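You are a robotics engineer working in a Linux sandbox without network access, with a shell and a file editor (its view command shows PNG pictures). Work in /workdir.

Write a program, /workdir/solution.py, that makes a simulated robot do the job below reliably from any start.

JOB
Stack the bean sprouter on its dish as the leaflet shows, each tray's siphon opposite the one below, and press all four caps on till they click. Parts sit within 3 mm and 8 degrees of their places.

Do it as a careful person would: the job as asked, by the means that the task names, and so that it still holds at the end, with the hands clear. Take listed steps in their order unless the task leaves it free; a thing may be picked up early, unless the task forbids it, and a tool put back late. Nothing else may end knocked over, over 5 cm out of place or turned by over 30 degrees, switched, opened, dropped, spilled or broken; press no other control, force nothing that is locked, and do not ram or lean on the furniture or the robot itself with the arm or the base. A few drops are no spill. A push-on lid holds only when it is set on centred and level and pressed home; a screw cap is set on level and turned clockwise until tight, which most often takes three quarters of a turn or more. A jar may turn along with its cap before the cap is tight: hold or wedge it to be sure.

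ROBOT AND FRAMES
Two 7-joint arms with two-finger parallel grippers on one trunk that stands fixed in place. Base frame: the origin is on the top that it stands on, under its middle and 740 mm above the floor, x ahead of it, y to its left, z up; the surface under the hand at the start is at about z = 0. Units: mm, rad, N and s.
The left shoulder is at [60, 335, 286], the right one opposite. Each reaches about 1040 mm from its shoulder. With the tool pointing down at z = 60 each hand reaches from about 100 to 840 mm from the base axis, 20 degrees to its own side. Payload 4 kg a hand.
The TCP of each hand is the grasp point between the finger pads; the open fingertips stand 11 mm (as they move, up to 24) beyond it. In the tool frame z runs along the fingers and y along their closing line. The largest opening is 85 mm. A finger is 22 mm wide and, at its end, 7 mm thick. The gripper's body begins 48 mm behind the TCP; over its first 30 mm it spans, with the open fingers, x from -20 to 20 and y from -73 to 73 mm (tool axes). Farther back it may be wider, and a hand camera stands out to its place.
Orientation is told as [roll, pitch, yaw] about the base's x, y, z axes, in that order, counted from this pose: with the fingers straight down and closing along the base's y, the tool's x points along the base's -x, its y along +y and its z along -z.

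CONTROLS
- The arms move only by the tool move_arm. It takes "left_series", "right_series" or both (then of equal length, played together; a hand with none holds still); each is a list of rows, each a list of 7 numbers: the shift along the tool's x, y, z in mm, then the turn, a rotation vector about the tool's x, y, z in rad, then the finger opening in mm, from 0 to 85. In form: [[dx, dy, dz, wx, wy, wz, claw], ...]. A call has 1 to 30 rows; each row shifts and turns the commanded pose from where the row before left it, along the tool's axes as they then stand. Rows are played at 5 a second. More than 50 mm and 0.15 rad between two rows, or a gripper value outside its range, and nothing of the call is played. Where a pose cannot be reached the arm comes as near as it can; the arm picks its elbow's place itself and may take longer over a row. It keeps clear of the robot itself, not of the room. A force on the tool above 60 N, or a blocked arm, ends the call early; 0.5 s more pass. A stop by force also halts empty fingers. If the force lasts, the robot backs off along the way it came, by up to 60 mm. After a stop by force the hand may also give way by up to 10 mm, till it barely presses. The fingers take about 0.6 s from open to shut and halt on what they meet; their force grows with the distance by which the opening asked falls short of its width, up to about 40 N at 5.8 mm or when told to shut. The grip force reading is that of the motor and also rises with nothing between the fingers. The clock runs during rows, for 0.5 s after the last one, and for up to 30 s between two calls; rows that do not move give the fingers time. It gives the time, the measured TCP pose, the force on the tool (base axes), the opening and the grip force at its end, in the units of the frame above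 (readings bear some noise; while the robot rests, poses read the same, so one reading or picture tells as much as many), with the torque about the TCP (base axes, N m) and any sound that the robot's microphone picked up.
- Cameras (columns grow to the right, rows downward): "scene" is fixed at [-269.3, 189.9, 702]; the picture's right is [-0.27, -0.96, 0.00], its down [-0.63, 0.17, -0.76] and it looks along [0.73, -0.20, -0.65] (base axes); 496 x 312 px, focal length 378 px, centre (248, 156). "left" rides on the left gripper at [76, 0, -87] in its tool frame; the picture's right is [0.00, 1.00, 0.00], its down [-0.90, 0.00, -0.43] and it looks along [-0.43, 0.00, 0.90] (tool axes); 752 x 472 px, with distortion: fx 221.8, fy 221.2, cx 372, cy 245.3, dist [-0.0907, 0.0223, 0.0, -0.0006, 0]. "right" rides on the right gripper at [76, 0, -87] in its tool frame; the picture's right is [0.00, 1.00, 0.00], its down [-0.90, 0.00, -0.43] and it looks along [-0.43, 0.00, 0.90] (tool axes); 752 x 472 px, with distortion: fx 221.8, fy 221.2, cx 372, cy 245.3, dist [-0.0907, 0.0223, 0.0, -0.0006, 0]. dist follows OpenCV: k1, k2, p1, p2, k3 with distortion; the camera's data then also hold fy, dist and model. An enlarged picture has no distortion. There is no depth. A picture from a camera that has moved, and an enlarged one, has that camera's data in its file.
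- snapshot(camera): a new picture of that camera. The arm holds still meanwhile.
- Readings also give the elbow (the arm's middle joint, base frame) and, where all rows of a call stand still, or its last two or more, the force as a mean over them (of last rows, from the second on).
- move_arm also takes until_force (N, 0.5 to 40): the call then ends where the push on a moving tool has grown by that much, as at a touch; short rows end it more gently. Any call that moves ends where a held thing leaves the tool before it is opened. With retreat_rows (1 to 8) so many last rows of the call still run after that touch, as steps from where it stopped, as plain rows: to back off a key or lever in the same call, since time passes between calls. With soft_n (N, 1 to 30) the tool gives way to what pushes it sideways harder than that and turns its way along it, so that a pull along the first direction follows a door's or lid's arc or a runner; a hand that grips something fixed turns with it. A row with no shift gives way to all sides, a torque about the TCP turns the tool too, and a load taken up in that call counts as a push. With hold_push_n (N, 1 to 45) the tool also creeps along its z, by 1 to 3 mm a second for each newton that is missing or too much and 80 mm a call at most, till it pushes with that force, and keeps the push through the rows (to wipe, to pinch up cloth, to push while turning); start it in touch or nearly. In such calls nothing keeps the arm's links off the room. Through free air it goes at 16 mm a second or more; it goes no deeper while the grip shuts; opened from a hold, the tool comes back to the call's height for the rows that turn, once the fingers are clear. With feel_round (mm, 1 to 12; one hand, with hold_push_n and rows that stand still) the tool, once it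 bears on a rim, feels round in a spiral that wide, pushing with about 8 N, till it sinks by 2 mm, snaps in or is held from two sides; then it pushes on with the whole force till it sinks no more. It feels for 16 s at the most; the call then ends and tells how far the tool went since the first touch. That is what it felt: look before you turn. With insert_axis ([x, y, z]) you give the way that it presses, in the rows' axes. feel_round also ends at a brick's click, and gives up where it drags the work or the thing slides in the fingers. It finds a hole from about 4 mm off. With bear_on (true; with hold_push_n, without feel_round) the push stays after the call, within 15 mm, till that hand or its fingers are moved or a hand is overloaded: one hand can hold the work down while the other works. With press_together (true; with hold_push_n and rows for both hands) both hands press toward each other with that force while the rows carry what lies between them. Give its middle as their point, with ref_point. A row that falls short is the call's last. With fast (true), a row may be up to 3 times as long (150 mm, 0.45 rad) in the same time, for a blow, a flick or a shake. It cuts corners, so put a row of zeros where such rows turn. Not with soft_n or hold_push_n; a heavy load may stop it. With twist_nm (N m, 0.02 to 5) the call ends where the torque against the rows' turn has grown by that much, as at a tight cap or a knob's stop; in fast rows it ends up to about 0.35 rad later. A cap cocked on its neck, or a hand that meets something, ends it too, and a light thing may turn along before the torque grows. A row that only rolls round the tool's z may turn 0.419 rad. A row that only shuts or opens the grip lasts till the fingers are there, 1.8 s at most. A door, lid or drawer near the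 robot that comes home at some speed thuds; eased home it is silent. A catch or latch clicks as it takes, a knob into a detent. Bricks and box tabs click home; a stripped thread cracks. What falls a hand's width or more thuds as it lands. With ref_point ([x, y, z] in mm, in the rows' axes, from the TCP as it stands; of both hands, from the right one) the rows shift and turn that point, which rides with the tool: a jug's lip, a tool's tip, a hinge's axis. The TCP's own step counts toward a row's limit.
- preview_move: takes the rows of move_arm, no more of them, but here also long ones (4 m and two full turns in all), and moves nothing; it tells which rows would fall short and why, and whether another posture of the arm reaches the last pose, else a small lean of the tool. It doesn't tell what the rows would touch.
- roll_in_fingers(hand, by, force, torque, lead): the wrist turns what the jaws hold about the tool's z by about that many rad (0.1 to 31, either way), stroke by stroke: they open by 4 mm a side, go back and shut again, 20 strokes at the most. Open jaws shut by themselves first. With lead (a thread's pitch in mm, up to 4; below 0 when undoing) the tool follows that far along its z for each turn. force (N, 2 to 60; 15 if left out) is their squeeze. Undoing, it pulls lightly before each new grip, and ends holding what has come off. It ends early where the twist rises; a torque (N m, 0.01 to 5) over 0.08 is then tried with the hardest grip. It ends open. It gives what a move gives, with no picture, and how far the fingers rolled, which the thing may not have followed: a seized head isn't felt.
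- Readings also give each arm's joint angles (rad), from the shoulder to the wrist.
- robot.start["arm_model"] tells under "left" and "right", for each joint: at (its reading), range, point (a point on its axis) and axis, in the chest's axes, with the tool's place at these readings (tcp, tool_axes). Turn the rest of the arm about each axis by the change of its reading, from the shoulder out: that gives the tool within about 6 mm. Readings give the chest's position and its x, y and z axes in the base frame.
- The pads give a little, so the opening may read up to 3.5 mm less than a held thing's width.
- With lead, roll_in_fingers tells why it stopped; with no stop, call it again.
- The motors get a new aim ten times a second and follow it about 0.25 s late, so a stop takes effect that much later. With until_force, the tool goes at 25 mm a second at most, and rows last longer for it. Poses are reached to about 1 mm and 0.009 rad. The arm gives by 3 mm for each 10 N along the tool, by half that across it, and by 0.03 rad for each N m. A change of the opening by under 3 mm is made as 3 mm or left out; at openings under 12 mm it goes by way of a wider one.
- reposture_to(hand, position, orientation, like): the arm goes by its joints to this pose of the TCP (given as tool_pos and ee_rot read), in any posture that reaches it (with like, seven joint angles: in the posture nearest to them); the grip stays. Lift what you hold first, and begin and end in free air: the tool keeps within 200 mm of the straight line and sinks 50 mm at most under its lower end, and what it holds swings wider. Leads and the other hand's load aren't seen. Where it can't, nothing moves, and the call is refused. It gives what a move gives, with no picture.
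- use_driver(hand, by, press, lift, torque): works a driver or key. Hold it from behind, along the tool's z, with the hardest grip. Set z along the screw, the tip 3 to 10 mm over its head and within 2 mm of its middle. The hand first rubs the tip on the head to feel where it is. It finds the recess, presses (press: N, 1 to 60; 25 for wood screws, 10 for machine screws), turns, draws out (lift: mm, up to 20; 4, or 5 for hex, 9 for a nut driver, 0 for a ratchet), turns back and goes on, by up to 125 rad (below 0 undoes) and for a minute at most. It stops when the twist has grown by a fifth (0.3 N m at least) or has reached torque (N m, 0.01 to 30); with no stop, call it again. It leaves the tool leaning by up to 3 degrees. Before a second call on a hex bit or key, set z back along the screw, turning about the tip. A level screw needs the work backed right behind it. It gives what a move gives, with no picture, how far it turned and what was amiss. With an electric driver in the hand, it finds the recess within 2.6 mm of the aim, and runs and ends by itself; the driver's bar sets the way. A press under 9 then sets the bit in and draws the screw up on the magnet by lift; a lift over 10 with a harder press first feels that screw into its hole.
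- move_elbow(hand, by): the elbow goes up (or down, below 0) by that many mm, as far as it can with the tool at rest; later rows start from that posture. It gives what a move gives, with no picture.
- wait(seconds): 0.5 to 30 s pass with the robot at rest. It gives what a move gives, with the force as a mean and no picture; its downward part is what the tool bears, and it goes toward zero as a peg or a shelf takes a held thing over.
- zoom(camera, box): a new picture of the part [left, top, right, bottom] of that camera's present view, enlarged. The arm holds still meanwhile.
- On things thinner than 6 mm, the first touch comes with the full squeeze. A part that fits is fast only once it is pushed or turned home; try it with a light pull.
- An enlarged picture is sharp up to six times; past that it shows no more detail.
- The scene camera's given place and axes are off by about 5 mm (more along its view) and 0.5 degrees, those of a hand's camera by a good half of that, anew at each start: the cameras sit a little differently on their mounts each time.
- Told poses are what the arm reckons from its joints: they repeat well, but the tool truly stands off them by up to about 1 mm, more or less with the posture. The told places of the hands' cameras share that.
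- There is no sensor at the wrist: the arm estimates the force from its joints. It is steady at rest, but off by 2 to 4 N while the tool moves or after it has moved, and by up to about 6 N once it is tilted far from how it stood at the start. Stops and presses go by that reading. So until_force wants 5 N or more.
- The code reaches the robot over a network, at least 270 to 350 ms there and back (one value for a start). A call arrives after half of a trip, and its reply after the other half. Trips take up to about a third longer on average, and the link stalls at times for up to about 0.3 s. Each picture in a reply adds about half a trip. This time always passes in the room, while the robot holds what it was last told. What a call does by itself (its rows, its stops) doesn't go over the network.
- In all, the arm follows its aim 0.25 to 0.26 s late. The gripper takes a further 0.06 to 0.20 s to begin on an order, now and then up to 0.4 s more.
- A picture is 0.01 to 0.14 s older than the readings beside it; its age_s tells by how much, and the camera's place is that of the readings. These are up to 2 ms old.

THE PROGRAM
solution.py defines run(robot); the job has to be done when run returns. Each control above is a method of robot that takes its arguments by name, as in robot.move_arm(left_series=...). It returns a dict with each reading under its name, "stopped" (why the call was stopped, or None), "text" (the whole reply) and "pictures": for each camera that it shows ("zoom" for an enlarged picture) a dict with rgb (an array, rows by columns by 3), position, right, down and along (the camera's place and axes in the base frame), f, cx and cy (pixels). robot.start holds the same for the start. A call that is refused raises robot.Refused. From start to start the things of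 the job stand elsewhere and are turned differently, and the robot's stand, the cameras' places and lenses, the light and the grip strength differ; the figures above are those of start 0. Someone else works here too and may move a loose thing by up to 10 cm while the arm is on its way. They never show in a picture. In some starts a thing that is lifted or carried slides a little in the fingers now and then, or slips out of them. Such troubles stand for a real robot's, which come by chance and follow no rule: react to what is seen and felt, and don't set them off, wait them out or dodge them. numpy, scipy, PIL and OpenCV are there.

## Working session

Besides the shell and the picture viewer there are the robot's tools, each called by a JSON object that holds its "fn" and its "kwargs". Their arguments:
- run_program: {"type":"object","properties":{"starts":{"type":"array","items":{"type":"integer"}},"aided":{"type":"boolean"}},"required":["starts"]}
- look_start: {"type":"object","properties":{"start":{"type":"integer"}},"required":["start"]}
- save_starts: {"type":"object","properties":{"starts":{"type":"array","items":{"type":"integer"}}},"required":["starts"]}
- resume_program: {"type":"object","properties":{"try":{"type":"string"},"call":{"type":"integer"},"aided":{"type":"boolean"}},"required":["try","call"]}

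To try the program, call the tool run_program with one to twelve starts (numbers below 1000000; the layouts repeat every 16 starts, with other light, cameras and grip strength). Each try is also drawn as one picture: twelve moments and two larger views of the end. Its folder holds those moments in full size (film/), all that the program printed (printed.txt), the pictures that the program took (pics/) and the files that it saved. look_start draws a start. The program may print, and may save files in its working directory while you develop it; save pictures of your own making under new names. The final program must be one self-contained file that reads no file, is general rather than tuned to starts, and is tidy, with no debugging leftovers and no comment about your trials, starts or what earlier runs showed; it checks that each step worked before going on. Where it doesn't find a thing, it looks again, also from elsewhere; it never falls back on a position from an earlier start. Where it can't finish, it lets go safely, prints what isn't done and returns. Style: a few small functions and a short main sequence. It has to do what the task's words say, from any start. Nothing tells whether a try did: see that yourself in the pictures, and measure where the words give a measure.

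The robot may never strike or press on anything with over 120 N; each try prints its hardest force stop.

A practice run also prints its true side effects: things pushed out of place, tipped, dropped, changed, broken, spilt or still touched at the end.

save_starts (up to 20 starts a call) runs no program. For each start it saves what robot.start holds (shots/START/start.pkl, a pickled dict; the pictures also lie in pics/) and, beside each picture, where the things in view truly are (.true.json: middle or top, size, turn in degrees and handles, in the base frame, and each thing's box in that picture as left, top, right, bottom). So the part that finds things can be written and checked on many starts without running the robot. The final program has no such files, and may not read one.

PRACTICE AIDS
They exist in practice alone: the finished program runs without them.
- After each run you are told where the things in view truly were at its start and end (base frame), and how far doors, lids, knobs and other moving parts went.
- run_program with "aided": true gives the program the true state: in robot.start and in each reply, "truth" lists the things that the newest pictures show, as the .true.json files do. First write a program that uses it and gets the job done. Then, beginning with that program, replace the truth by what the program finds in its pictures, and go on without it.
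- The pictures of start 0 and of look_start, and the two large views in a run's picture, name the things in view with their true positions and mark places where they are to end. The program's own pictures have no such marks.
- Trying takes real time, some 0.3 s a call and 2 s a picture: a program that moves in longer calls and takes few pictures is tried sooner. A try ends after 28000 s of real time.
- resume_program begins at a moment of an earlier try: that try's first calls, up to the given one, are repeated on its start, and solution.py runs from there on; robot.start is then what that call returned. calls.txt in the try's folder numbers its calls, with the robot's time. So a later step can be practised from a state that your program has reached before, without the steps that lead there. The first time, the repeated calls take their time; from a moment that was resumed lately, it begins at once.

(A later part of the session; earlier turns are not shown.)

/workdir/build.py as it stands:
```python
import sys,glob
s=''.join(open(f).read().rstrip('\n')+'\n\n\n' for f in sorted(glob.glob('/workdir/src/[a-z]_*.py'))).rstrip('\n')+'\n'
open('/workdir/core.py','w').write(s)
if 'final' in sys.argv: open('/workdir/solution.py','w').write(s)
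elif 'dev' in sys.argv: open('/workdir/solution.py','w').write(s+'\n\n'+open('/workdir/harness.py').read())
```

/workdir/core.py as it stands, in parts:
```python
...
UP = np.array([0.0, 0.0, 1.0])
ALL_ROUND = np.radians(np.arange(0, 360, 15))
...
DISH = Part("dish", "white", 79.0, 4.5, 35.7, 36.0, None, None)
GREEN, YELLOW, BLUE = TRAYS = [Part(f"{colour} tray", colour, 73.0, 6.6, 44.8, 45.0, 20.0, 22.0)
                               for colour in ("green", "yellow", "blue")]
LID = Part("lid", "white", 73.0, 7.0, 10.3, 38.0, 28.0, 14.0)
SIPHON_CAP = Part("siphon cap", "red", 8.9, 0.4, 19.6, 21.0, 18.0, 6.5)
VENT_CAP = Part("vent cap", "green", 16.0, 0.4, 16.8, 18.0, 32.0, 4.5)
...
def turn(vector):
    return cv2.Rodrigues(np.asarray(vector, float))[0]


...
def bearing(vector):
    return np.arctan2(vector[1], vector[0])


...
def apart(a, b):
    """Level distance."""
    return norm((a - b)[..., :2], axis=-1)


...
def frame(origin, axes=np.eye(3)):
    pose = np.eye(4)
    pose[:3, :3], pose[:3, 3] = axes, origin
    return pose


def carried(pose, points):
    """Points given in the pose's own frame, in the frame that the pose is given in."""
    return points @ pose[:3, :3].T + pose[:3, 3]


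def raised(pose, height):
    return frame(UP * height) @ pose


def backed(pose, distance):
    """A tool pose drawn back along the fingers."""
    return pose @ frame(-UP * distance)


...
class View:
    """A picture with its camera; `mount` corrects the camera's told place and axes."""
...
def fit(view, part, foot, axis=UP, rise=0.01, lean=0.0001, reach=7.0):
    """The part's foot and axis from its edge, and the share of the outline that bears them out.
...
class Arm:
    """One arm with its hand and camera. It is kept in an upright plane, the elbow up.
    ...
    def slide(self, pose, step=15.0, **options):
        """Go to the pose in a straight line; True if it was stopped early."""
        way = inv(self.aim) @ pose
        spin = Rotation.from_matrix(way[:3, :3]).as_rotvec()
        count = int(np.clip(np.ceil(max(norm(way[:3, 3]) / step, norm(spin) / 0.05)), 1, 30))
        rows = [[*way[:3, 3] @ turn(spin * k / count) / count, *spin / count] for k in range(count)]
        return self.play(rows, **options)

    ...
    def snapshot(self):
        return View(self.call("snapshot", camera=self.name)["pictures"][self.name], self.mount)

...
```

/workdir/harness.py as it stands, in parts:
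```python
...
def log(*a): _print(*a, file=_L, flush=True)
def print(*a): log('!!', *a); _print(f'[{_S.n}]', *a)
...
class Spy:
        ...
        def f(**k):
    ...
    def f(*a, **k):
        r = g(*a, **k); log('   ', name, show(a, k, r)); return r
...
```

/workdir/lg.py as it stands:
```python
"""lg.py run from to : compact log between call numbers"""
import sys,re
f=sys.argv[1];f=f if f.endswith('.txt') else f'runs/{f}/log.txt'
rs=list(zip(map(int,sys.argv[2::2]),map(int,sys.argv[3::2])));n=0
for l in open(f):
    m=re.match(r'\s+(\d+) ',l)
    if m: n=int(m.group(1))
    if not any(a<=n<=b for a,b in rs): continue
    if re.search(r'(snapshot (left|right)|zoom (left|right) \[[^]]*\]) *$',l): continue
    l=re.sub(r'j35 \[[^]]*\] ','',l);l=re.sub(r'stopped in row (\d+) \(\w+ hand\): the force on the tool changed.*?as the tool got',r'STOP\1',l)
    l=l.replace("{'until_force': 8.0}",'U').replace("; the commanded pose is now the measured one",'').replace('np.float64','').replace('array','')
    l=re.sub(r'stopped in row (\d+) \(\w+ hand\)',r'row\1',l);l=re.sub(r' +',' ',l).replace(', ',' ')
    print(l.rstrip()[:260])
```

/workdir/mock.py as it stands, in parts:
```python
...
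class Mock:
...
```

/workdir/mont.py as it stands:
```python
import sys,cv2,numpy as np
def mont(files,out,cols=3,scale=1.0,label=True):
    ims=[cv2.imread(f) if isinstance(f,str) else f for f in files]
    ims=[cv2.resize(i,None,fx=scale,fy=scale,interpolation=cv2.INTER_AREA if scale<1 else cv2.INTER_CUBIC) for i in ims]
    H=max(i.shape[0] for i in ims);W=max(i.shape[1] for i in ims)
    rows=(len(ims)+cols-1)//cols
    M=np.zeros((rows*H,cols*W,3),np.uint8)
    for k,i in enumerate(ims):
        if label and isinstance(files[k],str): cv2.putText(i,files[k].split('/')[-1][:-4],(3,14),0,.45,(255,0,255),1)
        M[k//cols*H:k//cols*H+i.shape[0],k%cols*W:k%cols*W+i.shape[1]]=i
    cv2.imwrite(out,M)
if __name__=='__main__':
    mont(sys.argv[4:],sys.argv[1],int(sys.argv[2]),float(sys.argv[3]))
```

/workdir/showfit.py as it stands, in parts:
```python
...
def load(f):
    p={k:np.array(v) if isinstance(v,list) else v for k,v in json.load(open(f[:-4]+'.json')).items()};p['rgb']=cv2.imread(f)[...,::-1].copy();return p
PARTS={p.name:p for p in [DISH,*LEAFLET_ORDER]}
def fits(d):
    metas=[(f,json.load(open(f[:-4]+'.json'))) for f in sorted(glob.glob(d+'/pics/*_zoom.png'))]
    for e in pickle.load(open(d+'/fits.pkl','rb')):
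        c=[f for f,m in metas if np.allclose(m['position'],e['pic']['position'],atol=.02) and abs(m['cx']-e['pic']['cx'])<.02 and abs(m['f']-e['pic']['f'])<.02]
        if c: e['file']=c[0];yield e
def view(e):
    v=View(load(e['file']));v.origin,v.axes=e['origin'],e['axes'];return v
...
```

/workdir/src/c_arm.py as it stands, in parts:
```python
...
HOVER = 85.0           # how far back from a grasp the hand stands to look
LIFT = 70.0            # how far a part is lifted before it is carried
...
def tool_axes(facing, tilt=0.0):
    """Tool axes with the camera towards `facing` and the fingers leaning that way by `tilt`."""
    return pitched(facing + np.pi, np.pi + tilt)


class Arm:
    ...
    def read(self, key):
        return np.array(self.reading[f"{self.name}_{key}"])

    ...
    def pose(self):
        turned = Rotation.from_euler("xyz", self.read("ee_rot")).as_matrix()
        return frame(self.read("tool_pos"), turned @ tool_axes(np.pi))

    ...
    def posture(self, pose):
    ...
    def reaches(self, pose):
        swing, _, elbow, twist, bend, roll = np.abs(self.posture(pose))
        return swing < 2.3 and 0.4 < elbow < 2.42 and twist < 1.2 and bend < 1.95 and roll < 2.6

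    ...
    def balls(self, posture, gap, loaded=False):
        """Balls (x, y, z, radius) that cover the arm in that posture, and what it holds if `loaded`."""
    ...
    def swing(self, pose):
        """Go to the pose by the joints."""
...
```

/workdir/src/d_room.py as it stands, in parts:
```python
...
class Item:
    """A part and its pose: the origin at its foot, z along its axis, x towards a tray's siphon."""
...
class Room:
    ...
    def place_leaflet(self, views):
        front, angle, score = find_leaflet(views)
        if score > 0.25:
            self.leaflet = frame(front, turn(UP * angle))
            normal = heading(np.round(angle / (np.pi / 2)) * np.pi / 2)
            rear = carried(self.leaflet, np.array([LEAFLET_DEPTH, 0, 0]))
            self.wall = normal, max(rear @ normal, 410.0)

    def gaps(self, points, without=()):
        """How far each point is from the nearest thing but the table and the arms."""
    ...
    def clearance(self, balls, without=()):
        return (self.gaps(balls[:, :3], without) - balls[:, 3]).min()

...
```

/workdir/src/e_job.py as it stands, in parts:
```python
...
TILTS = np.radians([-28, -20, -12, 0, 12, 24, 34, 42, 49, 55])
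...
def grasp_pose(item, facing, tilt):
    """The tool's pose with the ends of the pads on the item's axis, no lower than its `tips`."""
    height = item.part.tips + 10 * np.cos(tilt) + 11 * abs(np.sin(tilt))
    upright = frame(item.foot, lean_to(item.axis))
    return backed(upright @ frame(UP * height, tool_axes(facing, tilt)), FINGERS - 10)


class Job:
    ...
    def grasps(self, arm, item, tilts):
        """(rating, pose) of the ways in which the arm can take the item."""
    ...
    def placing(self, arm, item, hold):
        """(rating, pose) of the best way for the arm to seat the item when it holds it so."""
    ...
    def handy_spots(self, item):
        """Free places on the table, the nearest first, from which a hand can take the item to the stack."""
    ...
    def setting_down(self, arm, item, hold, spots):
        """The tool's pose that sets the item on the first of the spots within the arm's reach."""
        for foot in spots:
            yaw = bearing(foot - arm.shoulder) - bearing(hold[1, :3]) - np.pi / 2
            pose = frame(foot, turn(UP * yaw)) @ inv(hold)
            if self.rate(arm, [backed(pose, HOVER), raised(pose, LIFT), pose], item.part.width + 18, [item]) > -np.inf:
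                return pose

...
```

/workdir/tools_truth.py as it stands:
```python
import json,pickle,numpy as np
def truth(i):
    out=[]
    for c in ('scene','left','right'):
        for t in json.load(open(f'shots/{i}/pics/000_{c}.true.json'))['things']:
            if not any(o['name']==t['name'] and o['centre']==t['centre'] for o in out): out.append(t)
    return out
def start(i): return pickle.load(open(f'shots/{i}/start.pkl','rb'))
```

```bash
cd /workdir && python3 lg.py 016_start11 120 136 183 245 | cut -c1-200 | grep -v "repo"
```

```text
 fit yellow tray from [216.9 104.65 67.2 ] to [216.49 104.44 67.73] axis [ 0. -0.] share 0.68
 find_siphon None
 fit siphon cap from [259.72 116.83 128.1 ] to [260.14 116.57 128.82] axis [-0.05 -0. ] share 0.86
> lower left [259.19 117.22 108.38]
 124 t256 move l [259.1 117.8 130.0] [0. 0. 3.14] F [-1.5 -1.3 0.3] g 18.2 38.2 U cap [259 118 109] y0 t0
 125 t260 move l [258.9 117.4 110.6] [0. 0. 3.14] F [-1.9 -0.3 1.7] g 18.2 37.5 U STOP13 tray [216 104 90] y17 t0 | cap [259 117 90] y0 t0
 short by 2.2
 126 t262 move l [258.9 117.4 110.6] [0. 0. 3.14] F [-1.9 -0.4 1.1] g 30.0 0.1
 127 t263 move l [259.1 116.7 131.9] [0. 0.01 3.14] F [-1.8 -1.3 -3.2] g 30.0 0.1
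 128 t265 move l [259.2 116.6 131.8] [0. 0. 3.14] F [-1.7 -1.1 -3.4] g 0.0 30.4
 129 t267 move l [259.8 116.2 124.3] [0. 0. 3.14] F [-1.8 -0.7 1.8] g 0.0 27.9 U STOP6
 130 t268 move l [260.0 116.1 124.1] [0.01 0.01 3.14] F [-2.7 -0.4 8.4] g 0.0 28.4 cap [260 117 90] y0 t0
 131 t270 move l [260.2 116.0 123.9] [0.01 0.01 3.14] F [-4.0 0.5 16.1] g 0.0 27.8 cap [260 117 90] y0 t1
 132 t271 move l [259.8 115.8 123.5] [0.01 0. 3.14] F [-4.9 0.1 21.7] g 0.0 27.6
 133 t272 move l [260.0 115.9 122.8] [0.01 0. 3.14] F [-4.7 2.4 26.4] g 0.0 28.7 snap cap [260 117 89] y0 t1
 134 t274 move l [259.5 116.4 127.7] [ 0. -0. 3.14] F [-1.3 -2.0 -2.5] g 0.0 30.5 cap [260 117 89] y0 t0
 135 t276 move l [259.7 116.7 178.2] [ 0. -0. 3.14] F [-2.8 -0.3 -1.2] g 0.0 30.9
 136 t278 move l [259.5 117.8 213.4] [0. 0. 3.14] F [-1.8 -0.7 -3.0] g 84.8 0.1
> take blue tray[273.31 335.18 0. ]
 183 t372 move r [173.9 91.3 162.2] [ 0. -0. -2.88] F [0.9 -0.3 4.5] g 0.0 27.8 U STOP6
 184 t373 move r [174.1 91.3 162.0] [-0. -0. -2.88] F [0.4 -0.3 9.3] g 0.0 28.1
 185 t374 move r [173.8 91.5 161.9] [-0.01 0. -2.88] F [1.2 -1.3 14.9] g 0.0 27.8 tray [216 105 90] y17 t0
 186 t376 move r [173.7 91.6 161.7] [-0.01 0. -2.88] F [0.7 -2.9 20.8] g 0.0 28.1 cap [174 91 128] y0 t1
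 187 t377 move r [173.9 91.3 160.9] [-0.01 0. -2.88] F [0.5 -3.7 25.2] g 0.0 27.3 snap cap [174 91 127] y0 t1
 188 t379 move r [173.6 90.8 164.7] [-0. -0. -2.88] F [0.9 0.6 0.5] g 0.0 30.4 cap [174 91 127] y0 t0
 189 t381 move r [173.4 90.8 215.1] [-0. -0. -2.88] F [0.8 -1.0 1.0] g 0.0 30.5
 190 t382 move r [173.0 90.5 250.3] [-0. 0. -2.88] F [0.2 -0.7 0.0] g 84.8 0.0
> take lid[408.22 544.92 0. ]
 fit lid from [405.36 539.99 0. ] to [405.65 539.47 0.25] axis [0.42 0.11] share 1.00
 196 t394 move l [405.5 539.5 93.4] [ 0. 0. -2.62] F [-2.6 1.1 0.2] g 45.9 0.1
 197 t397 move l [405.1 539.2 39.0] [ 0. 0. -2.62] F [-2.0 -1.3 2.0] g 45.9 0.2 U
 198 t399 move l [405.3 539.3 39.4] [ 0. 0. -2.62] F [-2.1 -1.0 3.5] g 27.7 38.0 lid [406 540 19] y0 t0
 199 t401 move l [405.2 539.1 110.3] [ 0. 0. -2.62] F [-3.8 -1.9 -3.4] g 27.7 37.8 lid [406 539 90] y0 t0
> stack_on left
> line_up left
 203 zoom left [422 7 619 218] lid [298 255 271] y0 t0
 fit blue tray from [217.04 104.23 105.3 ] to [215.79 103.42 105.29] axis [-0. -0.] share 0.96
 find_siphon None
 205 zoom left [196 103 548 401] lid [217 102 212] y0 t0
 fit lid from [216.28 102.52 193.4 ] to [216.65 102.18 193.6 ] axis [ 0.16 -0.19] share 0.80
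> lower left [216.11 103.84 182.6 ]
 206 t412 move l [216.2 103.9 204.0] [-0. 0.01 1.57] F [-2.7 -0.4 -0.3] g 27.7 37.7 U lid [216 103 184] y0 t1
 207 t416 move l [216.8 102.9 182.3] [-0. 0.01 1.57] F [-1.6 -0.4 5.2] g 27.7 38.4 U tray [217 103 128] y-163 t0 | lid [217 102 162] y0 t0 | cap [174 90 127] y0 t0
 short by -0.3
 208 t418 move l [216.9 102.9 182.3] [-0. 0.01 1.57] F [-1.9 -1.2 0.0] g 40.3 0.1
 209 t420 move l [216.6 103.0 233.3] [-0. 0.01 1.57] F [-2.7 -0.2 -2.7] g 40.3 0.0
 210 t422 move l [216.7 102.9 269.1] [-0. 0.01 1.57] F [-2.8 -0.7 -2.3] g 85.1 0.0
 fit lid from [217.22 101.94 143.1 ] to [216.46 102.12 143.01] axis [ 0.22 -0.39] share 0.97
> take vent cap[267.05 547.45 0. ]
 fit vent cap from [267.05 547.45 0. ] to [270.52 549.83 -0. ] axis [0. 0.] share 0.90
 218 t433 move l [270.8 549.6 83.6] [-0. 0. -2.88] F [-2.5 -1.9 -0.4] g 50.5 0.0
 219 t437 move l [270.7 549.6 28.6] [-0. 0. -2.88] F [-2.1 -0.7 0.2] g 50.5 0.0 U
 220 t438 move l [270.7 549.6 28.9] [-0. 0. -2.88] F [-2.2 -0.1 -0.3] g 31.7 38.0
 221 t441 move l [270.7 549.4 100.3] [-0. 0. -2.88] F [-2.6 -0.2 -1.8] g 31.7 37.2 cap [271 550 80] y0 t0
> press_on left
> line_up left
 226 snapshot left cap [216 102 230] y0 t0
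 227 zoom left [259 122 485 330] cap [217 102 230] y0 t0
 fit lid from [216.46 102.12 143.4 ] to [216.58 102.28 143.17] axis [ 0. -0.] share 0.73
 fit vent cap from [216.17 101.83 221.8 ] to [215.98 102.76 220.71] axis [-0.09 0.09] share 0.68
> lower left [216.55 101.17 201.39]
 229 t456 move l [216.1 101.1 223.4] [-0. 0. 1.83] F [-2.0 -0.1 -0.8] g 31.7 38.2 U cap [216 101 204] y0 t0
 230 t459 move l [216.9 101.3 208.3] [-0. 0. 1.83] F [-2.3 -2.0 -1.1] g 31.4 37.8 U STOP11 cap [217 101 188] y0 t3
 short by 6.9
 231 t476 move l [216.9 101.0 201.3] [-0.01 0.01 1.84] F [-1.3 -2.7 8.8] g 31.4 37.8 {'hold_push_n': 12 'feel_round': 4} tray [216 102 52] y-164 t0 | tray [216 101 90] y21 t0 | tray [216 102 128] y-15
 232 t479 move l [216.8 101.4 201.5] [-0.01 0.01 1.84] F [-1.6 -1.0 -0.2] g 43.9 0.1 cap [217 101 181] y0 t0
 233 t480 move l [216.6 104.5 219.3] [ 0.01 -0. 1.83] F [-1.4 -0.1 -2.9] g 43.9 0.0
 234 t482 move l [216.4 104.5 218.9] [ 0.01 -0. 1.83] F [-1.3 -0.1 -2.8] g 0.0 27.1
 235 t484 move l [216.1 104.6 214.2] [ 0.01 -0.01 1.83] F [-2.5 0.4 1.4] g 0.0 28.2 U STOP5
 236 t485 move l [216.5 104.3 214.0] [ 0. -0. 1.83] F [-3.1 1.9 8.2] g 0.0 27.7
 237 t486 move l [216.5 104.3 213.8] [ 0. -0. 1.83] F [-3.9 2.2 15.9] g 0.0 27.3
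 238 t488 move l [216.7 104.2 213.7] [0. 0. 1.83] F [-4.3 3.3 20.7] g 0.0 27.7 cap [217 101 181] y0 t1
 239 t489 move l [216.5 104.4 212.9] [ 0. -0. 1.83] F [-5.9 5.4 29.2] g 0.0 27.8 snap tray [217 102 128] y-155 t0 | cap [217 101 180] y0 t0
 240 t491 move l [216.8 103.3 217.0] [ 0.01 -0. 1.83] F [-3.6 -0.2 -1.9] g 0.0 27.3 tray [217 101 128] y-155 t0
 241 t493 move l [216.8 103.4 267.3] [ 0.01 -0. 1.83] F [-1.8 -1.9 -2.2] g 0.0 26.5
 242 t494 move l [216.6 103.0 303.1] [ 0. -0.01 1.83] F [-2.0 -0.5 -1.5] g 85.1 0.1
!! The sprouter is stacked and all four caps have clicked.
> free_hands
```

```bash
cd /workdir && grep stock runs/016_start12/log.txt | sed 's/\.0//g' | cut -c1-330; cat > t12.py <<'E'
from mock import *
from showfit import load
m=Mock(12);job=m.job=Job(m);m.width=0
for a in job.arms: a.swing(a.rest)
fs=sorted(glob.glob('runs/016_start12/pics/0[01]*_[lr]*.png'));print([f[-12:] for f in fs])
job.room.place_leaflet([View(load(f)) for f in fs[2:8]]);print(job.room.leaflet,job.room.wall)
job.room.stack=[Item(p,np.array([485,-97,z])) for p,z in((DISH,0),(GREEN,29.),(YELLOW,67.),(BLUE,105.))];job.room.stack[-1].siphon=45.
arm=job.arms[0]
for xy in ((1007.4,153.5),(1000,156)):
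  it=Item(SIPHON_CAP,np.array([*xy,0.]));job.room.loose=[it]
  for tilt in (49,55,60,65):
    for df in (0,-.2,.2,-.45,.45):
        p=grasp_pose(it,bearing(it.foot-arm.shoulder)+df,np.radians(tilt));ps=[backed(p,HOVER),p,raised(p,LIFT)]
        print(xy,tilt,df,'elbow',np.array([arm.posture(q)[2] for q in ps]),'clear',np.array([job.clearance(arm,arm.posture(q),36,[it]) for q in ps]),'low',(lambda b:(b[:,2]-b[:,3]).round()[9:21].min())(arm.balls(arm.posture(p),36)))
E
python3 t12.py
```

```text
  stock [('dish', [483, -102, 0]), ('green tray', [963, -59, 0]), ('yellow tray', [712, -56, 0]), ('blue tray', [258, 141, 0]), ('lid', [251, -47, 0]), ('vent cap', [185, -165, 0]), ('siphon cap', [547, 146, 0]), ('siphon cap', [125, 76, 0]), ('siphon cap', [1002, 152, 0])]
  stock [('dish', [486, -98, 0]), ('green tray', [765, -213, 0]), ('yellow tray', [715, -55, 0]), ('blue tray', [260, 141, 0]), ('lid', [254, -46, 0]), ('vent cap', [189, -164, 0]), ('siphon cap', [120, 78, 0]), ('siphon cap', [549, 147, 0]), ('siphon cap', [1000, 157, 0])]
  stock [('dish', [486, -94, 0]), ('green tray', [487, -94, 29]), ('yellow tray', [487, -95, 67]), ('blue tray', [261, 139, 0]), ('lid', [254, -47, 0]), ('vent cap', [189, -164, 0]), ('siphon cap', [1007, 153, 0])]
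  stock [('dish', [485, -98, 0]), ('green tray', [486, -97, 29]), ('yellow tray', [487, -98, 67]), ('blue tray', [487, -98, 105]), ('lid', [252, -45, 0]), ('vent cap', [189, -164, 0]), ('siphon cap', [1007, 153, 0])]
  stock [('dish', [485, -98, 0]), ('green tray', [486, -97, 29]), ('yellow tray', [487, -98, 67]), ('blue tray', [487, -98, 105]), ('lid', [252, -45, 0]), ('vent cap', [190, -164, 0]), ('siphon cap', [1008, 154, 0])]
  stock [('dish', [485, -98, 0]), ('green tray', [486, -97, 29]), ('yellow tray', [487, -98, 67]), ('blue tray', [487, -98, 105]), ('lid', [254, -46, 0]), ('vent cap', [188, -162, 0]), ('siphon cap', [1008, 154, 0])]
  stock [('dish', [485, -98, 0]), ('green tray', [486, -97, 29]), ('yellow tray', [487, -98, 67]), ('blue tray', [487, -98, 105]), ('lid', [253, -43, 0]), ('vent cap', [190, -164, 0]), ('siphon cap', [1008, 154, 0])]
['000_left.png', '00_right.png', '003_left.png', '04_right.png', '07_right.png', '10_right.png', '013_left.png', '016_left.png']
[[ -0.14  -0.99   0.   590.  ]
 [  0.99  -0.14   0.   220.  ]
 [  0.     0.     1.     0.  ]
 [  0.     0.     0.     1.  ]] (array([0., 1., 0.]), np.float64(413.10227340460625))
(1007.4, 153.5) 49 0 elbow [0.95 0.39 0.42] clear [43.36 -6.21  6.53] low 48.0
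(1007.4, 153.5) 49 -0.2 elbow [0.9  0.29 0.32] clear [ 36.64 -27.69  -7.26] low 48.0
(1007.4, 153.5) 49 0.2 elbow [0.9  0.29 0.32] clear [48.1   3.64 16.94] low 48.0
(1007.4, 153.5) 49 -0.45 elbow [0.64 0.   0.  ] clear [-15.24 -52.86 -45.36] low 49.0
(1007.4, 153.5) 49 0.45 elbow [0.64 0.   0.  ] clear [50.55  4.48 17.03] low 49.0
(1007.4, 153.5) 55 0 elbow [1.1  0.6  0.64] clear [43.79 -0.44 19.94] low 42.0
(1007.4, 153.5) 55 -0.2 elbow [1.04 0.53 0.57] clear [ 11.23 -20.21  12.25] low 41.0
(1007.4, 153.5) 55 0.2 elbow [1.04 0.53 0.57] clear [49.56 13.2  26.58] low 41.0
(1007.4, 153.5) 55 -0.45 elbow [0.8  0.   0.11] clear [-47.43 -64.09 -42.46] low 42.0
(1007.4, 153.5) 55 0.45 elbow [0.8  0.   0.11] clear [53.81  2.59 21.85] low 42.0
(1007.4, 153.5) 60 0 elbow [1.19 0.7  0.76] clear [37.26  0.32 23.63] low 36.0
(1007.4, 153.5) 60 -0.2 elbow [1.13 0.64 0.7 ] clear [-11.51 -17.49  16.84] low 36.0
(1007.4, 153.5) 60 0.2 elbow [1.13 0.64 0.7 ] clear [49.23 15.72 29.68] low 36.0
(1007.4, 153.5) 60 -0.45 elbow [0.89 0.26 0.38] clear [-73.53 -54.69 -19.76] low 36.0
(1007.4, 153.5) 60 0.45 elbow [0.89 0.26 0.38] clear [55.17 16.06 34.47] low 36.0
(1007.4, 153.5) 65 0 elbow [1.25 0.77 0.84] clear [25.6  -1.12 22.26] low 29.0
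(1007.4, 153.5) 65 -0.2 elbow [1.19 0.71 0.78] clear [-33.85 -20.38  15.93] low 30.0
(1007.4, 153.5) 65 0.2 elbow [1.19 0.71 0.78] clear [47.86 15.68 30.5 ] low 30.0
(1007.4, 153.5) 65 -0.45 elbow [0.94 0.37 0.49] clear [-98.76 -68.24 -35.21] low 29.0
(1007.4, 153.5) 65 0.45 elbow [0.94 0.37 0.49] clear [55.63 19.83 38.24] low 29.0
(1000, 156) 49 0 elbow [1.   0.49 0.51] clear [44.8  -1.51 15.32] low 48.0
(1000, 156) 49 -0.2 elbow [0.94 0.41 0.43] clear [ 35.99 -21.56   6.28] low 48.0
(1000, 156) 49 0.2 elbow [0.94 0.41 0.43] clear [49.56  9.99 22.39] low 48.0
(1000, 156) 49 -0.45 elbow [0.7 0.  0. ] clear [-18.11 -53.78 -45.29] low 49.0
(1000, 156) 49 0.45 elbow [0.7 0.  0. ] clear [52.06  4.45 17.13] low 49.0
(1000, 156) 55 0 elbow [1.14 0.67 0.71] clear [42.15  2.55 27.28] low 42.0
(1000, 156) 55 -0.2 elbow [1.08 0.6  0.64] clear [  8.43 -11.61  20.4 ] low 41.0
(1000, 156) 55 0.2 elbow [1.08 0.6  0.64] clear [50.79 16.8  29.65] low 41.0
(1000, 156) 55 -0.45 elbow [0.85 0.22 0.31] clear [-50.28 -50.25 -18.3 ] low 41.0
(1000, 156) 55 0.45 elbow [0.85 0.22 0.31] clear [55.09 15.77 32.6 ] low 41.0
(1000, 156) 60 0 elbow [1.22 0.76 0.81] clear [34.28  2.77 29.76] low 36.0
(1000, 156) 60 -0.2 elbow [1.17 0.7  0.76] clear [-14.29 -10.45  23.52] low 36.0
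(1000, 156) 60 0.2 elbow [1.17 0.7  0.76] clear [50.28 18.66 32.16] low 36.0
(1000, 156) 60 -0.45 elbow [0.93 0.39 0.48] clear [-76.37 -51.11 -18.09] low 36.0
(1000, 156) 60 0.45 elbow [0.93 0.39 0.48] clear [56.29 23.28 39.44] low 36.0
(1000, 156) 65 0 elbow [1.28 0.82 0.89] clear [22.87  1.05 27.69] low 29.0
(1000, 156) 65 -0.2 elbow [1.23 0.77 0.83] clear [-36.62 -19.66  13.36] low 30.0
(1000, 156) 65 0.2 elbow [1.23 0.77 0.83] clear [48.73 18.3  32.69] low 30.0
(1000, 156) 65 -0.45 elbow [0.99 0.47 0.57] clear [-101.58  -71.11  -38.09] low 29.0
(1000, 156) 65 0.45 elbow [0.99 0.47 0.57] clear [56.59 25.31 42.17] low 29.0
```

```bash
cd /workdir && python3 - <<'E'
exec(open('t12.py').read().split('for xy')[0])
job.room.stack[-1].pose=frame([487,-98,105.3],turn(UP*np.radians(119.5)))
it=Item(SIPHON_CAP,np.array([1007.4,153.5,0]));job.room.loose=[it,Item(LID,np.array([252,-45,0.])),Item(VENT_CAP,np.array([189,-164,0.]))]
spots=job.handy_spots(it);print(len(spots),spots[:4])
for a in job.arms:
    g=job.grasps(a,it,TILTS);print(a.name,[(round(r),round(np.degrees(np.arccos(-p[2,2])))) for r,p in g])
    for r,p in g: print(job.setting_down(a,it,inv(p)@it.pose,spots))
    trial=Item(it.part,np.zeros(3));hold=inv(grasp_pose(trial,0.,0.));print(job.placing(a,trial,hold)[0])
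    seat=job.room.seat(it.part)
    for yaw in ALL_ROUND:
        p=frame(seat,turn(UP*yaw))@inv(hold)
        if abs(p[:3,0]@job.room.stack[-1].pose[:3,0])>.9: print(a.posture(raised(p,40)),a.reaches(p),job.clearance(a,a.posture(p),30,job.room.stack))
E
```

```text
['000_left.png', '00_right.png', '003_left.png', '04_right.png', '07_right.png', '10_right.png', '013_left.png', '016_left.png']
[[ -0.14  -0.99   0.   590.  ]
 [  0.99  -0.14   0.   220.  ]
 [  0.     0.     1.     0.  ]
 [  0.     0.     0.     1.  ]] (array([0., 1., 0.]), np.float64(413.10227340460625))
170 [array([711., 165.,   0.]), array([678., 165.,   0.]), array([678., 132.,   0.]), array([678.,  99.,   0.])]
left []
16.652017278040933
[-0.77  0.69  1.25 -0.    1.2  -2.6 ] True 76.92016840817101
[-0.77  0.69  1.25 -0.    1.2  -2.86] False 76.92016840817104
[-0.77  0.69  1.25 -0.    1.2  -3.12] False 76.92016840817104
[-0.77  0.69  1.25  0.    1.2   0.54] True 76.92016840817104
[-0.77  0.69  1.25  0.    1.2   0.28] True 76.92016840817104
[-0.77  0.69  1.25  0.    1.2   0.02] True 76.92016840817104
right []
13.87097017261572
[ 0.59  0.53  1.55 -0.    1.06 -1.24] True 79.63302527272629
[ 0.59  0.53  1.55 -0.    1.06 -1.5 ] True 79.63302527272626
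[ 0.59  0.53  1.55 -0.    1.06 -1.77] True 79.63302527272626
[0.59 0.53 1.55 0.   1.06 1.9 ] True 79.63302527272626
[0.59 0.53 1.55 0.   1.06 1.64] True 79.63302527272626
[0.59 0.53 1.55 0.   1.06 1.38] True 79.63302527272626
```

```bash
cd /workdir && python3 - <<'E'
exec(open('t12.py').read().split('for xy')[0])
it=Item(SIPHON_CAP,np.array([1007.4,153.5,0]));job.room.loose=[it]
p=grasp_pose(it,bearing(it.foot-arm.shoulder),np.radians(55));q=arm.posture(p);print(q)
b=arm.balls(q,36);print(np.c_[b,job.room.gaps(b[:,:3],[it])-b[:,3]].round()[:12])
print(carried(inv(job.room.leaflet),b[:9,:3]).round())
E
grep -o '"range": [^]]*]' -r start0/*.json start0/*.txt 2>/dev/null | head; python3 -c "
from tools_truth import start
for j in start(0)['arm_model']['left']['joints']: print(j)" 2>&1 | cut -c1-200
```

```text
['000_left.png', '00_right.png', '003_left.png', '04_right.png', '07_right.png', '10_right.png', '013_left.png', '016_left.png']
[[ -0.14  -0.99   0.   590.  ]
 [  0.99  -0.14   0.   220.  ]
 [  0.     0.     1.     0.  ]
 [  0.     0.     0.     1.  ]] (array([0., 1., 0.]), np.float64(413.10227340460625))
[-0.18  1.43  0.6  -0.    0.15  0.  ]
[[265. 292. 316.  56.  29.]
 [333. 279. 326.  56.  -0.]
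 [401. 266. 336.  56.  24.]
 [469. 254. 346.  56.  48.]
 [525. 243. 318.  56.  51.]
 [580. 233. 290.  56.  53.]
 [636. 223. 263.  56.  56.]
 [691. 212. 235.  56.  59.]
 [747. 202. 207.  56.  62.]
 [945. 165.  66.  24.  93.]
 [936. 116.  66.  24. 125.]
 [954. 214.  66.  24. 109.]]
[[ 116.  312.  316.]
 [  94.  246.  326.]
 [  72.  180.  336.]
 [  50.  115.  346.]
 [  32.   61.  318.]
 [  14.    8.  290.]
 [  -4.  -46.  263.]
 [ -22.  -99.  235.]
 [ -40. -153.  207.]]
Traceback (most recent call last):
  File "<string>", line 3, in <module>
    for j in start(0)['arm_model']['left']['joints']: print(j)
             ~~~~~~~~~~~~~~~~~~~~~~~~~~~~~^^^^^^^^^^
KeyError: 'joints'
```

View /workdir/runs/016_start12/film.png

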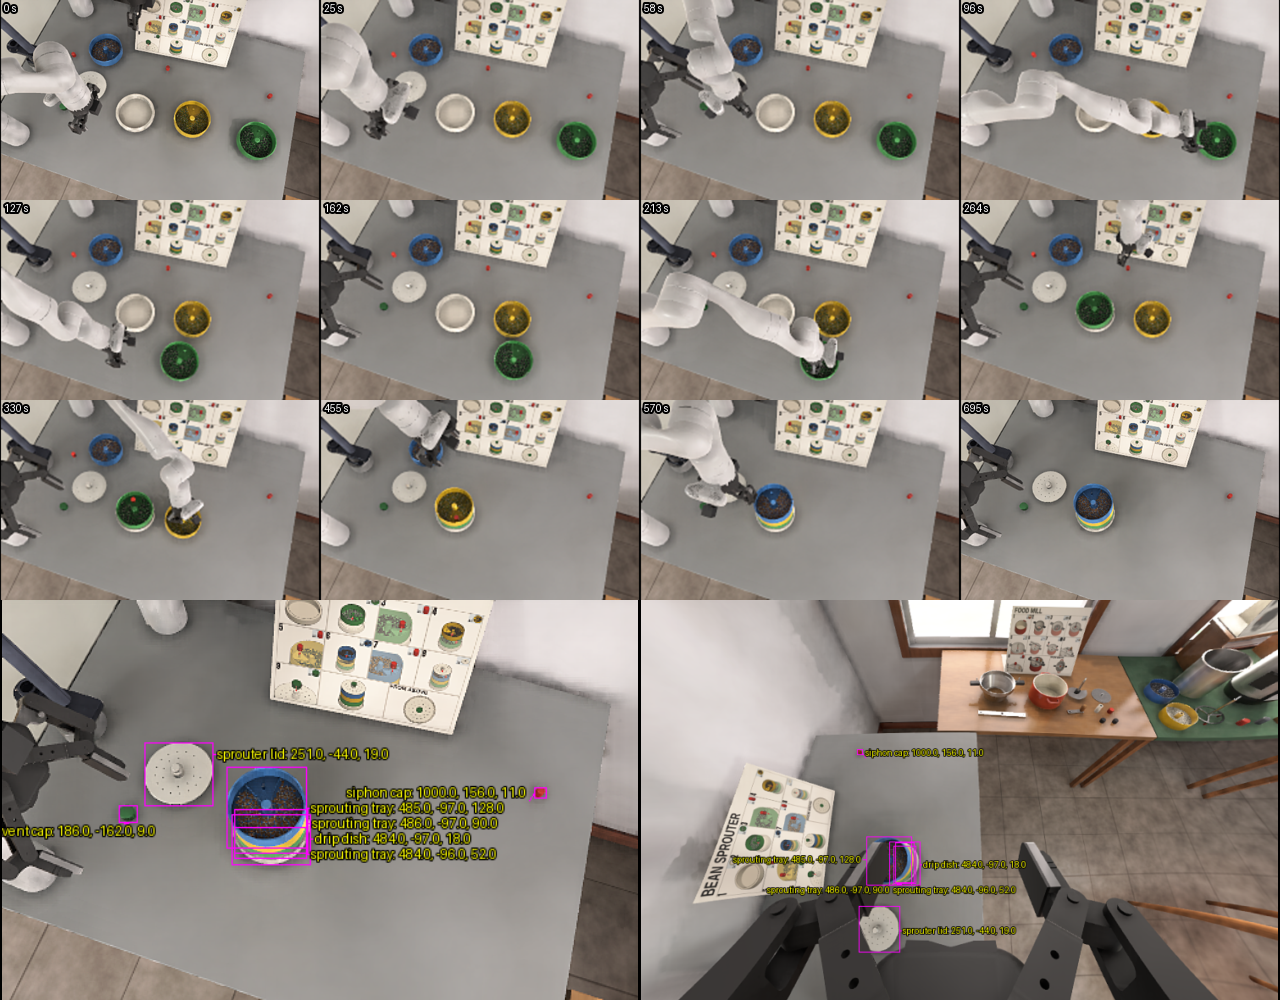

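```bash
cd /workdir && cat > t13.py <<'E'
from showfit import *
import re
for name in ('siphon cap','vent cap'):
  rows=[]
  for d in sorted(glob.glob('runs/016_start*')+glob.glob('runs/013_start[2-7]')):
    L=open(d+'/log.txt').read().split('\n')
    for e in fits(d):
        if e['part']!=name or e['args'][0][2]<50: continue
        i=next(k for k,l in enumerate(L) if re.match(r'\s+%d zoom'%e['n'],l))
        mv=next(l for l in L[i::-1] if re.match(r'\s+\d+ t\d+ ',l))
        p=np.array(eval(re.search(r'\[[^]]*\]',mv).group(0)));yaw=float(re.findall(r'\[([^]]*)\]',mv)[1].split()[-1])
        R=turn(UP*yaw)@tool_axes(np.pi);v=view(e);part=PARTS[name];f0,a0=e['args'][:2]
        a=fit(v,part,f0,a0,3.0,.001,10.);b=fit(v,part,f0,a0,.01,.001,10.)
        short=next(l for l in L[i:] if 'short by' in l).split()[-1]
        rows.append(np.r_[(f0-p)@R,(a[0]-f0)@R,(b[0]-f0)@R,a[2],b[2]])
        if name=='vent cap' or float(short)>3 or abs(rows[-1][5])>1.5: print(d[-7:],'expected',rows[-1][:3],'free',rows[-1][3:6],'fixed',rows[-1][6:9],rows[-1][9:],short)
  rows=np.array(rows);print(name,len(rows),'median',np.median(rows,0),'\n mad',1.48*np.median(np.abs(rows-np.median(rows,0)),0))
E
python3 t13.py
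```

```text
_start2 expected [-0.29  0.22 30.9 ] free [ 0.72 -1.45 -1.02] fixed [ 0.12 -1.47  0.  ] [0.8 0.8] 12.2
_start2 expected [-0.05  0.23 31.8 ] free [ 0.57  0.52 -1.04] fixed [-0.07  0.51 -0.  ] [0.75 0.72] 13.1
_start3 expected [-0.78 -0.49 31.4 ] free [-0.83  1.08 -1.42] fixed [-1.75  1.03 -0.  ] [0.73 0.72] 13.1
_start3 expected [ 0.41  0.79 31.4 ] free [-0.4  -0.75 -2.26] fixed [-1.7  -0.71 -0.  ] [0.69 0.51] 2.1
_start6 expected [-0.45  0.04 30.7 ] free [ 0.83  0.17 -1.65] fixed [-0.25  0.18 -0.  ] [0.82 0.73] 2.5
_start7 expected [ 0.43  0.33 29.7 ] free [ 0.46 -0.55 -1.93] fixed [-0.83 -0.53 -0.  ] [0.75 0.57] 3.1
start10 expected [ 0.4  -0.11 31.3 ] free [-0.44 -0.03 -0.54] fixed [-0.78 -0.04  0.  ] [0.65 0.65] 12.5
start12 expected [ 0.32 -0.18 31.5 ] free [-0.66  0.21 -2.67] fixed [-2.18  0.18 -0.01] [0.63 0.44] 2.8
start12 expected [ 0.29 -0.12 31.3 ] free [-0.04  0.74 -1.24] fixed [-0.84  0.68 -0.  ] [0.68 0.66] 13.5
start16 expected [ 0.08  0.07 31.3 ] free [-0.06 -0.72 -1.75] fixed [-1.05 -0.61 -0.  ] [0.68 0.67] 3.3
siphon cap 42 median [ 0.06  0.07 31.3   0.12  0.17 -0.84 -0.29  0.17 -0.    0.77  0.75] 
 mad [0.36 0.26 0.3  0.68 0.49 0.57 0.61 0.49 0.   0.06 0.09]
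_start2 expected [-0.02  0.13 29.4 ] free [-1.09 -1.84  1.99] fixed [ 0.35 -2.18 -0.01] [0.79 0.57] 0.5
_start3 expected [-0.32  0.42 29.5 ] free [-0.9   0.25 -0.23] fixed [-1.06  0.27  0.  ] [0.68 0.69] 1.3
_start4 expected [ 0.32 -0.47 28.8 ] free [-1.67 -0.06  2.22] fixed [-0.4   0.16  0.  ] [0.71 0.58] -0.3
_start5 expected [ 0.21 -0.16 28.  ] free [-1.2  -0.53  0.87] fixed [-0.64 -0.35  0.  ] [0.68 0.64] 7.1
_start6 expected [-0.84  0.19 28.1 ] free [-0.92 -0.11  0.87] fixed [-0.29 -0.04  0.  ] [0.75 0.76] 7.1
_start7 expected [ 0.02 -0.46 28.6 ] free [-0.34  0.15  0.11] fixed [-0.26  0.15  0.  ] [0.78 0.76] 7.5
start10 expected [-0.26 -0.23 29.3 ] free [-0.72  0.66  0.34] fixed [-0.49  0.67  0.  ] [0.74 0.74] 7.3
start11 expected [-0.06 -0.29 28.9 ] free [-0.95 -0.05  1.09] fixed [-0.11  0.21  0.  ] [0.68 0.66] 6.9
start13 expected [ 0.02 -0.02 29.7 ] free [-1.19  0.55  1.02] fixed [-0.49  0.5   0.  ] [0.78 0.73] 7.1
start14 expected [ 0.29  0.56 29.7 ] free [-0.85 -0.05  0.29] fixed [-0.66 -0.05  0.  ] [0.68 0.68] 0.9
start15 expected [ 0.15 -0.2  29.  ] free [-1.02  0.62  0.01] fixed [-1.02  0.62 -0.  ] [0.66 0.66] 0.6
start16 expected [-0.42 -0.24 29.8 ] free [-0.78 -0.1   0.77] fixed [-0.23 -0.23  0.  ] [0.72 0.72] -0.1
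_start9 expected [-0.07 -0.06 29.9 ] free [-0.79 -0.43  1.48] fixed [ 0.22 -0.23  0.  ] [0.87 0.81] 5.9
vent cap 13 median [-0.02 -0.16 29.3  -0.92 -0.05  0.87 -0.4   0.15  0.    0.72  0.69] 
 mad [0.33 0.21 0.59 0.21 0.45 0.86 0.36 0.52 0.   0.06 0.07]
```

```bash
cd /workdir && cat > probe2.py <<'E'

def run(robot):
    np.set_printoptions(precision=1, suppress=True, linewidth=200)
    robot.start['pictures'] = {n: robot.snapshot(camera=n)['pictures'][n] for n in ('left', 'right')}
    arm = Arm(robot, 'left'); arm.gap = 0.0
    out = open('p.txt', 'w')
    pose = arm.pose; pose[:3, 3] = TARGET
    arm.swing(raised(pose, 40))
    arm.slide(raised(pose, UPP), step=5, until_force=8)
    for dy in np.arange(-2, 2.1, .667):
        row = []
        for dx in np.arange(-2, 2.1, .667):
            t = frame([dx, dy, 0]) @ pose
            arm.slide(raised(t, UPP), step=5)
            arm.slide(raised(t, UPP - 6.5), step=1, until_force=5)
            row.append('%5.1f,%4.1f:%4.1f F%3.1f' % (*(arm.pose[:3, 3] - TARGET), arm.read('contact_force')[2]))
            arm.slide(raised(arm.aim, TARGET[2] + UPP - arm.aim[2, 3]), step=5)
        print(*row, sep=' |', file=out, flush=True)
    arm.slide(raised(pose, 50))
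    for t in robot.snapshot(camera='left')['truth']: print(t['name'], t['centre'], t['tilt'], file=out)
E
python3 build.py; (cat core.py; echo "TARGET=np.array([216.55,101.17,201.39]);UPP=10"; cat probe2.py) > solution.py; sed -n 225,231p runs/016_start11/calls.txt
```

```text
225 451.4 s reposture_to
226 451.8 s snapshot
227 452.5 s zoom
228 453.2 s zoom
229 455.6 s move_arm
230 458.7 s move_arm
231 476.5 s move_arm
```

{"fn": "resume_program", "kwargs": {"try": "016_start11", "call": 228, "aided": true}}

```text
start 11: the program ran to its end; ended at 672 s after 153 calls; force stops 0; side effects: sprout vent is still touched; picture: runs/017_start11/film.png
truly, at the start (base frame, mm): drip dish middle [217.0, 103.0, 18.0], turned 113.0 degrees; sprouting tray middle [254.0, -285.0, 23.0], turned 154.0 degrees; sprouting tray middle [447.0, 37.0, 23.0], turned 18.0 degrees; sprouting tray middle [278.0, 338.0, 23.0], turned -82.0 degrees; sprouter lid middle [406.0, 539.0, 19.0], turned 1.0 degrees; siphon cap middle [527.0, -287.0, 11.0], turned -63.0 degrees; siphon cap middle [266.0, -106.0, 11.0], turned 1.0 degrees; siphon cap middle [496.0, 373.0, 11.0], turned -162.0 degrees; vent cap middle [271.0, 550.0, 9.0], turned 83.0 degrees; leaflet middle [682.0, 125.0, 133.0], turned -90.0 degrees
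truly, at the end (base frame, mm): drip dish middle [217.0, 103.0, 18.0], turned 113.0 degrees; sprouting tray middle [217.0, 103.0, 52.0], turned -165.0 degrees; sprouting tray middle [216.0, 105.0, 90.0], turned 17.0 degrees; sprouting tray middle [216.0, 103.0, 128.0], turned -163.0 degrees; sprouter lid middle [215.0, 103.0, 162.0], turned -118.0 degrees; vent cap middle [216.0, 101.0, 232.0], turned -5.0 degrees
```

```bash
cd /workdir && cat runs/017*/p.txt
```

```text
 -2.1,-2.2: 8.8 F-0.8 | -1.0,-1.8: 8.6 F0.5 | -0.9,-1.9: 8.7 F-0.1 |  0.4,-2.4: 8.5 F-0.3 |  0.3,-2.4: 8.4 F-0.2 |  1.1,-2.0: 8.5 F-0.8 |  2.0,-1.3: 8.6 F-1.0
 -1.7,-1.9: 8.6 F-2.0 | -2.2,-1.2: 8.6 F0.4 |  0.1,-0.9: 7.9 F-1.1 | -0.7,-1.6: 8.4 F0.0 |  0.5,-1.3: 8.0 F0.3 |  2.0,-1.8: 8.5 F-0.1 |  1.4,-1.3: 8.5 F-1.2
 -1.1,-0.3: 7.5 F-0.5 | -2.1,-1.7: 8.6 F-1.1 | -0.4, 0.0: 6.7 F0.2 |  0.1,-0.6: 7.4 F-0.3 |  0.1,-0.5: 7.4 F-0.1 |  1.2,-1.3: 8.4 F0.0 |  2.2,-0.4: 8.5 F-1.0
 -2.1, 0.3: 6.9 F0.2 | -0.8,-0.5: 7.1 F0.1 | -1.0, 0.5: 3.9 F0.9 | -0.7, 0.4: 3.7 F0.6 |  0.4,-0.2: 7.2 F-0.5 |  1.2, 0.3: 7.8 F-0.2 |  1.0,-0.1: 7.8 F-0.2
 -1.2, 0.7: 3.8 F-0.2 | -0.7, 0.2: 3.6 F-0.3 | -0.4, 0.8: 6.6 F-0.1 | -0.2, 0.6: 3.8 F0.4 |  0.6, 0.5: 7.1 F0.2 |  1.6, 0.5: 8.1 F0.1 |  1.3, 0.7: 7.6 F-0.7
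 -1.2, 1.1: 3.6 F0.5 | -0.9, 1.5: 4.1 F1.8 | -0.2, 1.2: 6.8 F0.3 | -0.2, 1.1: 6.3 F-1.9 |  0.3, 1.3: 7.0 F0.6 |  1.2, 1.7: 7.9 F0.3 |  2.8, 0.9: 8.5 F-0.1
 -2.2, 1.8: 3.8 F0.3 | -1.5, 2.5: 4.1 F0.0 | -1.0, 2.7: 6.8 F1.1 |  0.1, 1.7: 7.5 F0.0 | -0.2, 1.6: 7.5 F-0.9 |  2.2, 2.2: 8.6 F-1.1 |  1.8, 2.1: 8.4 F-0.3
drip dish [217.0, 103.0, 18.0] 0
sprouting tray [217.0, 103.0, 52.0] 0
sprouting tray [216.0, 105.0, 90.0] 0
sprouting tray [216.0, 103.0, 128.0] 0
sprouter lid [215.0, 103.0, 162.0] 0
siphon cap [173.0, 92.0, 51.0] 0
siphon cap [260.0, 117.0, 89.0] 0
vent cap [216.0, 101.0, 232.0] 1
```

```bash
cd /workdir && cat > t14.py <<'E'
from showfit import *
import re,dataclasses
D={}
for d in sorted(glob.glob('runs/016_start*')+glob.glob('runs/013_start[0-7]')):
    L=open(d+'/log.txt').read().split('\n')
    for e in fits(d):
        part=PARTS[e['part']]
        i=next(k for k,l in enumerate(L) if re.match(r'\s+%d zoom'%e['n'],l))
        mv=next(l for l in L[i::-1] if re.match(r'\s+\d+ t\d+ ',l))
        p=np.array(eval(re.search(r'\[[^]]*\]',mv).group(0)));rot=[float(x) for x in re.findall(r'\[([^]]*)\]',mv)[1].split()]
        if abs(rot[1])>.05: continue
        R=turn(UP*rot[2])@tool_axes(np.pi);f=e['out'][0];c=f+UP*part.top/2
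        T=[np.array(eval(t)) for l in L[:i+1] for t in re.findall(r'(?:cap|lid|tray|dish) (\[-?\d+, -?\d+, -?\d+\])',l)]
        T=[t for t in T if np.linalg.norm(t-c)<4.5]
        if not T or apart(p,f)>60: continue
        key=(e['part'] if 'tray' not in e['part'] else 'tray','hand' if (f-p)@R[:,2]<60 else 'table' if f[2]<5 else 'capview' if e['args'][3]<.001 else 'after')
        D.setdefault(key,[]).append((c-T[-1])@R)
for k,v in sorted(D.items()): v=np.array(v);print(k,len(v),'mean err tool xyz',v.mean(0),'sd',v.std(0))
E
python3 t14.py; python3 showfit.py runs/016_start11 227 228 217 123
```

```text
('lid', 'after') 15 mean err tool xyz [-0.01  0.03 -0.11] sd [0.67 0.57 0.11]
('lid', 'capview') 15 mean err tool xyz [-0.2  -0.01 -0.36] sd [0.53 0.69 0.15]
('lid', 'hand') 15 mean err tool xyz [ 0.03 -0.2  -0.45] sd [0.43 0.63 0.24]
('lid', 'table') 2 mean err tool xyz [-0.59  0.26 -0.5 ] sd [0.47 0.05 0.03]
('siphon cap', 'hand') 48 mean err tool xyz [ 0.13  0.02 -0.65] sd [0.64 0.56 0.43]
('siphon cap', 'table') 23 mean err tool xyz [-0.07  0.32  0.5 ] sd [0.59 0.48 0.  ]
('tray', 'after') 52 mean err tool xyz [-0.29  0.06  0.24] sd [0.67 0.61 0.17]
('tray', 'capview') 49 mean err tool xyz [-0.2  -0.01  0.05] sd [0.62 0.6  0.21]
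('tray', 'hand') 50 mean err tool xyz [-0.37  0.08 -0.39] sd [0.71 0.68 0.34]
('tray', 'table') 13 mean err tool xyz [-0.06  0.35  0.2 ] sd [0.79 0.97 0.2 ]
('vent cap', 'hand') 15 mean err tool xyz [-1.03  0.08  0.55] sd [0.67 0.7  0.46]
('vent cap', 'table') 8 mean err tool xyz [-0.18 -0.7   0.  ] sd [0.83 0.7  0.  ]
123 runs/016_start11/pics/153_zoom.png
217 runs/016_start11/pics/256_zoom.png
227 runs/016_start11/pics/267_zoom.png
228 runs/016_start11/pics/268_zoom.png
```

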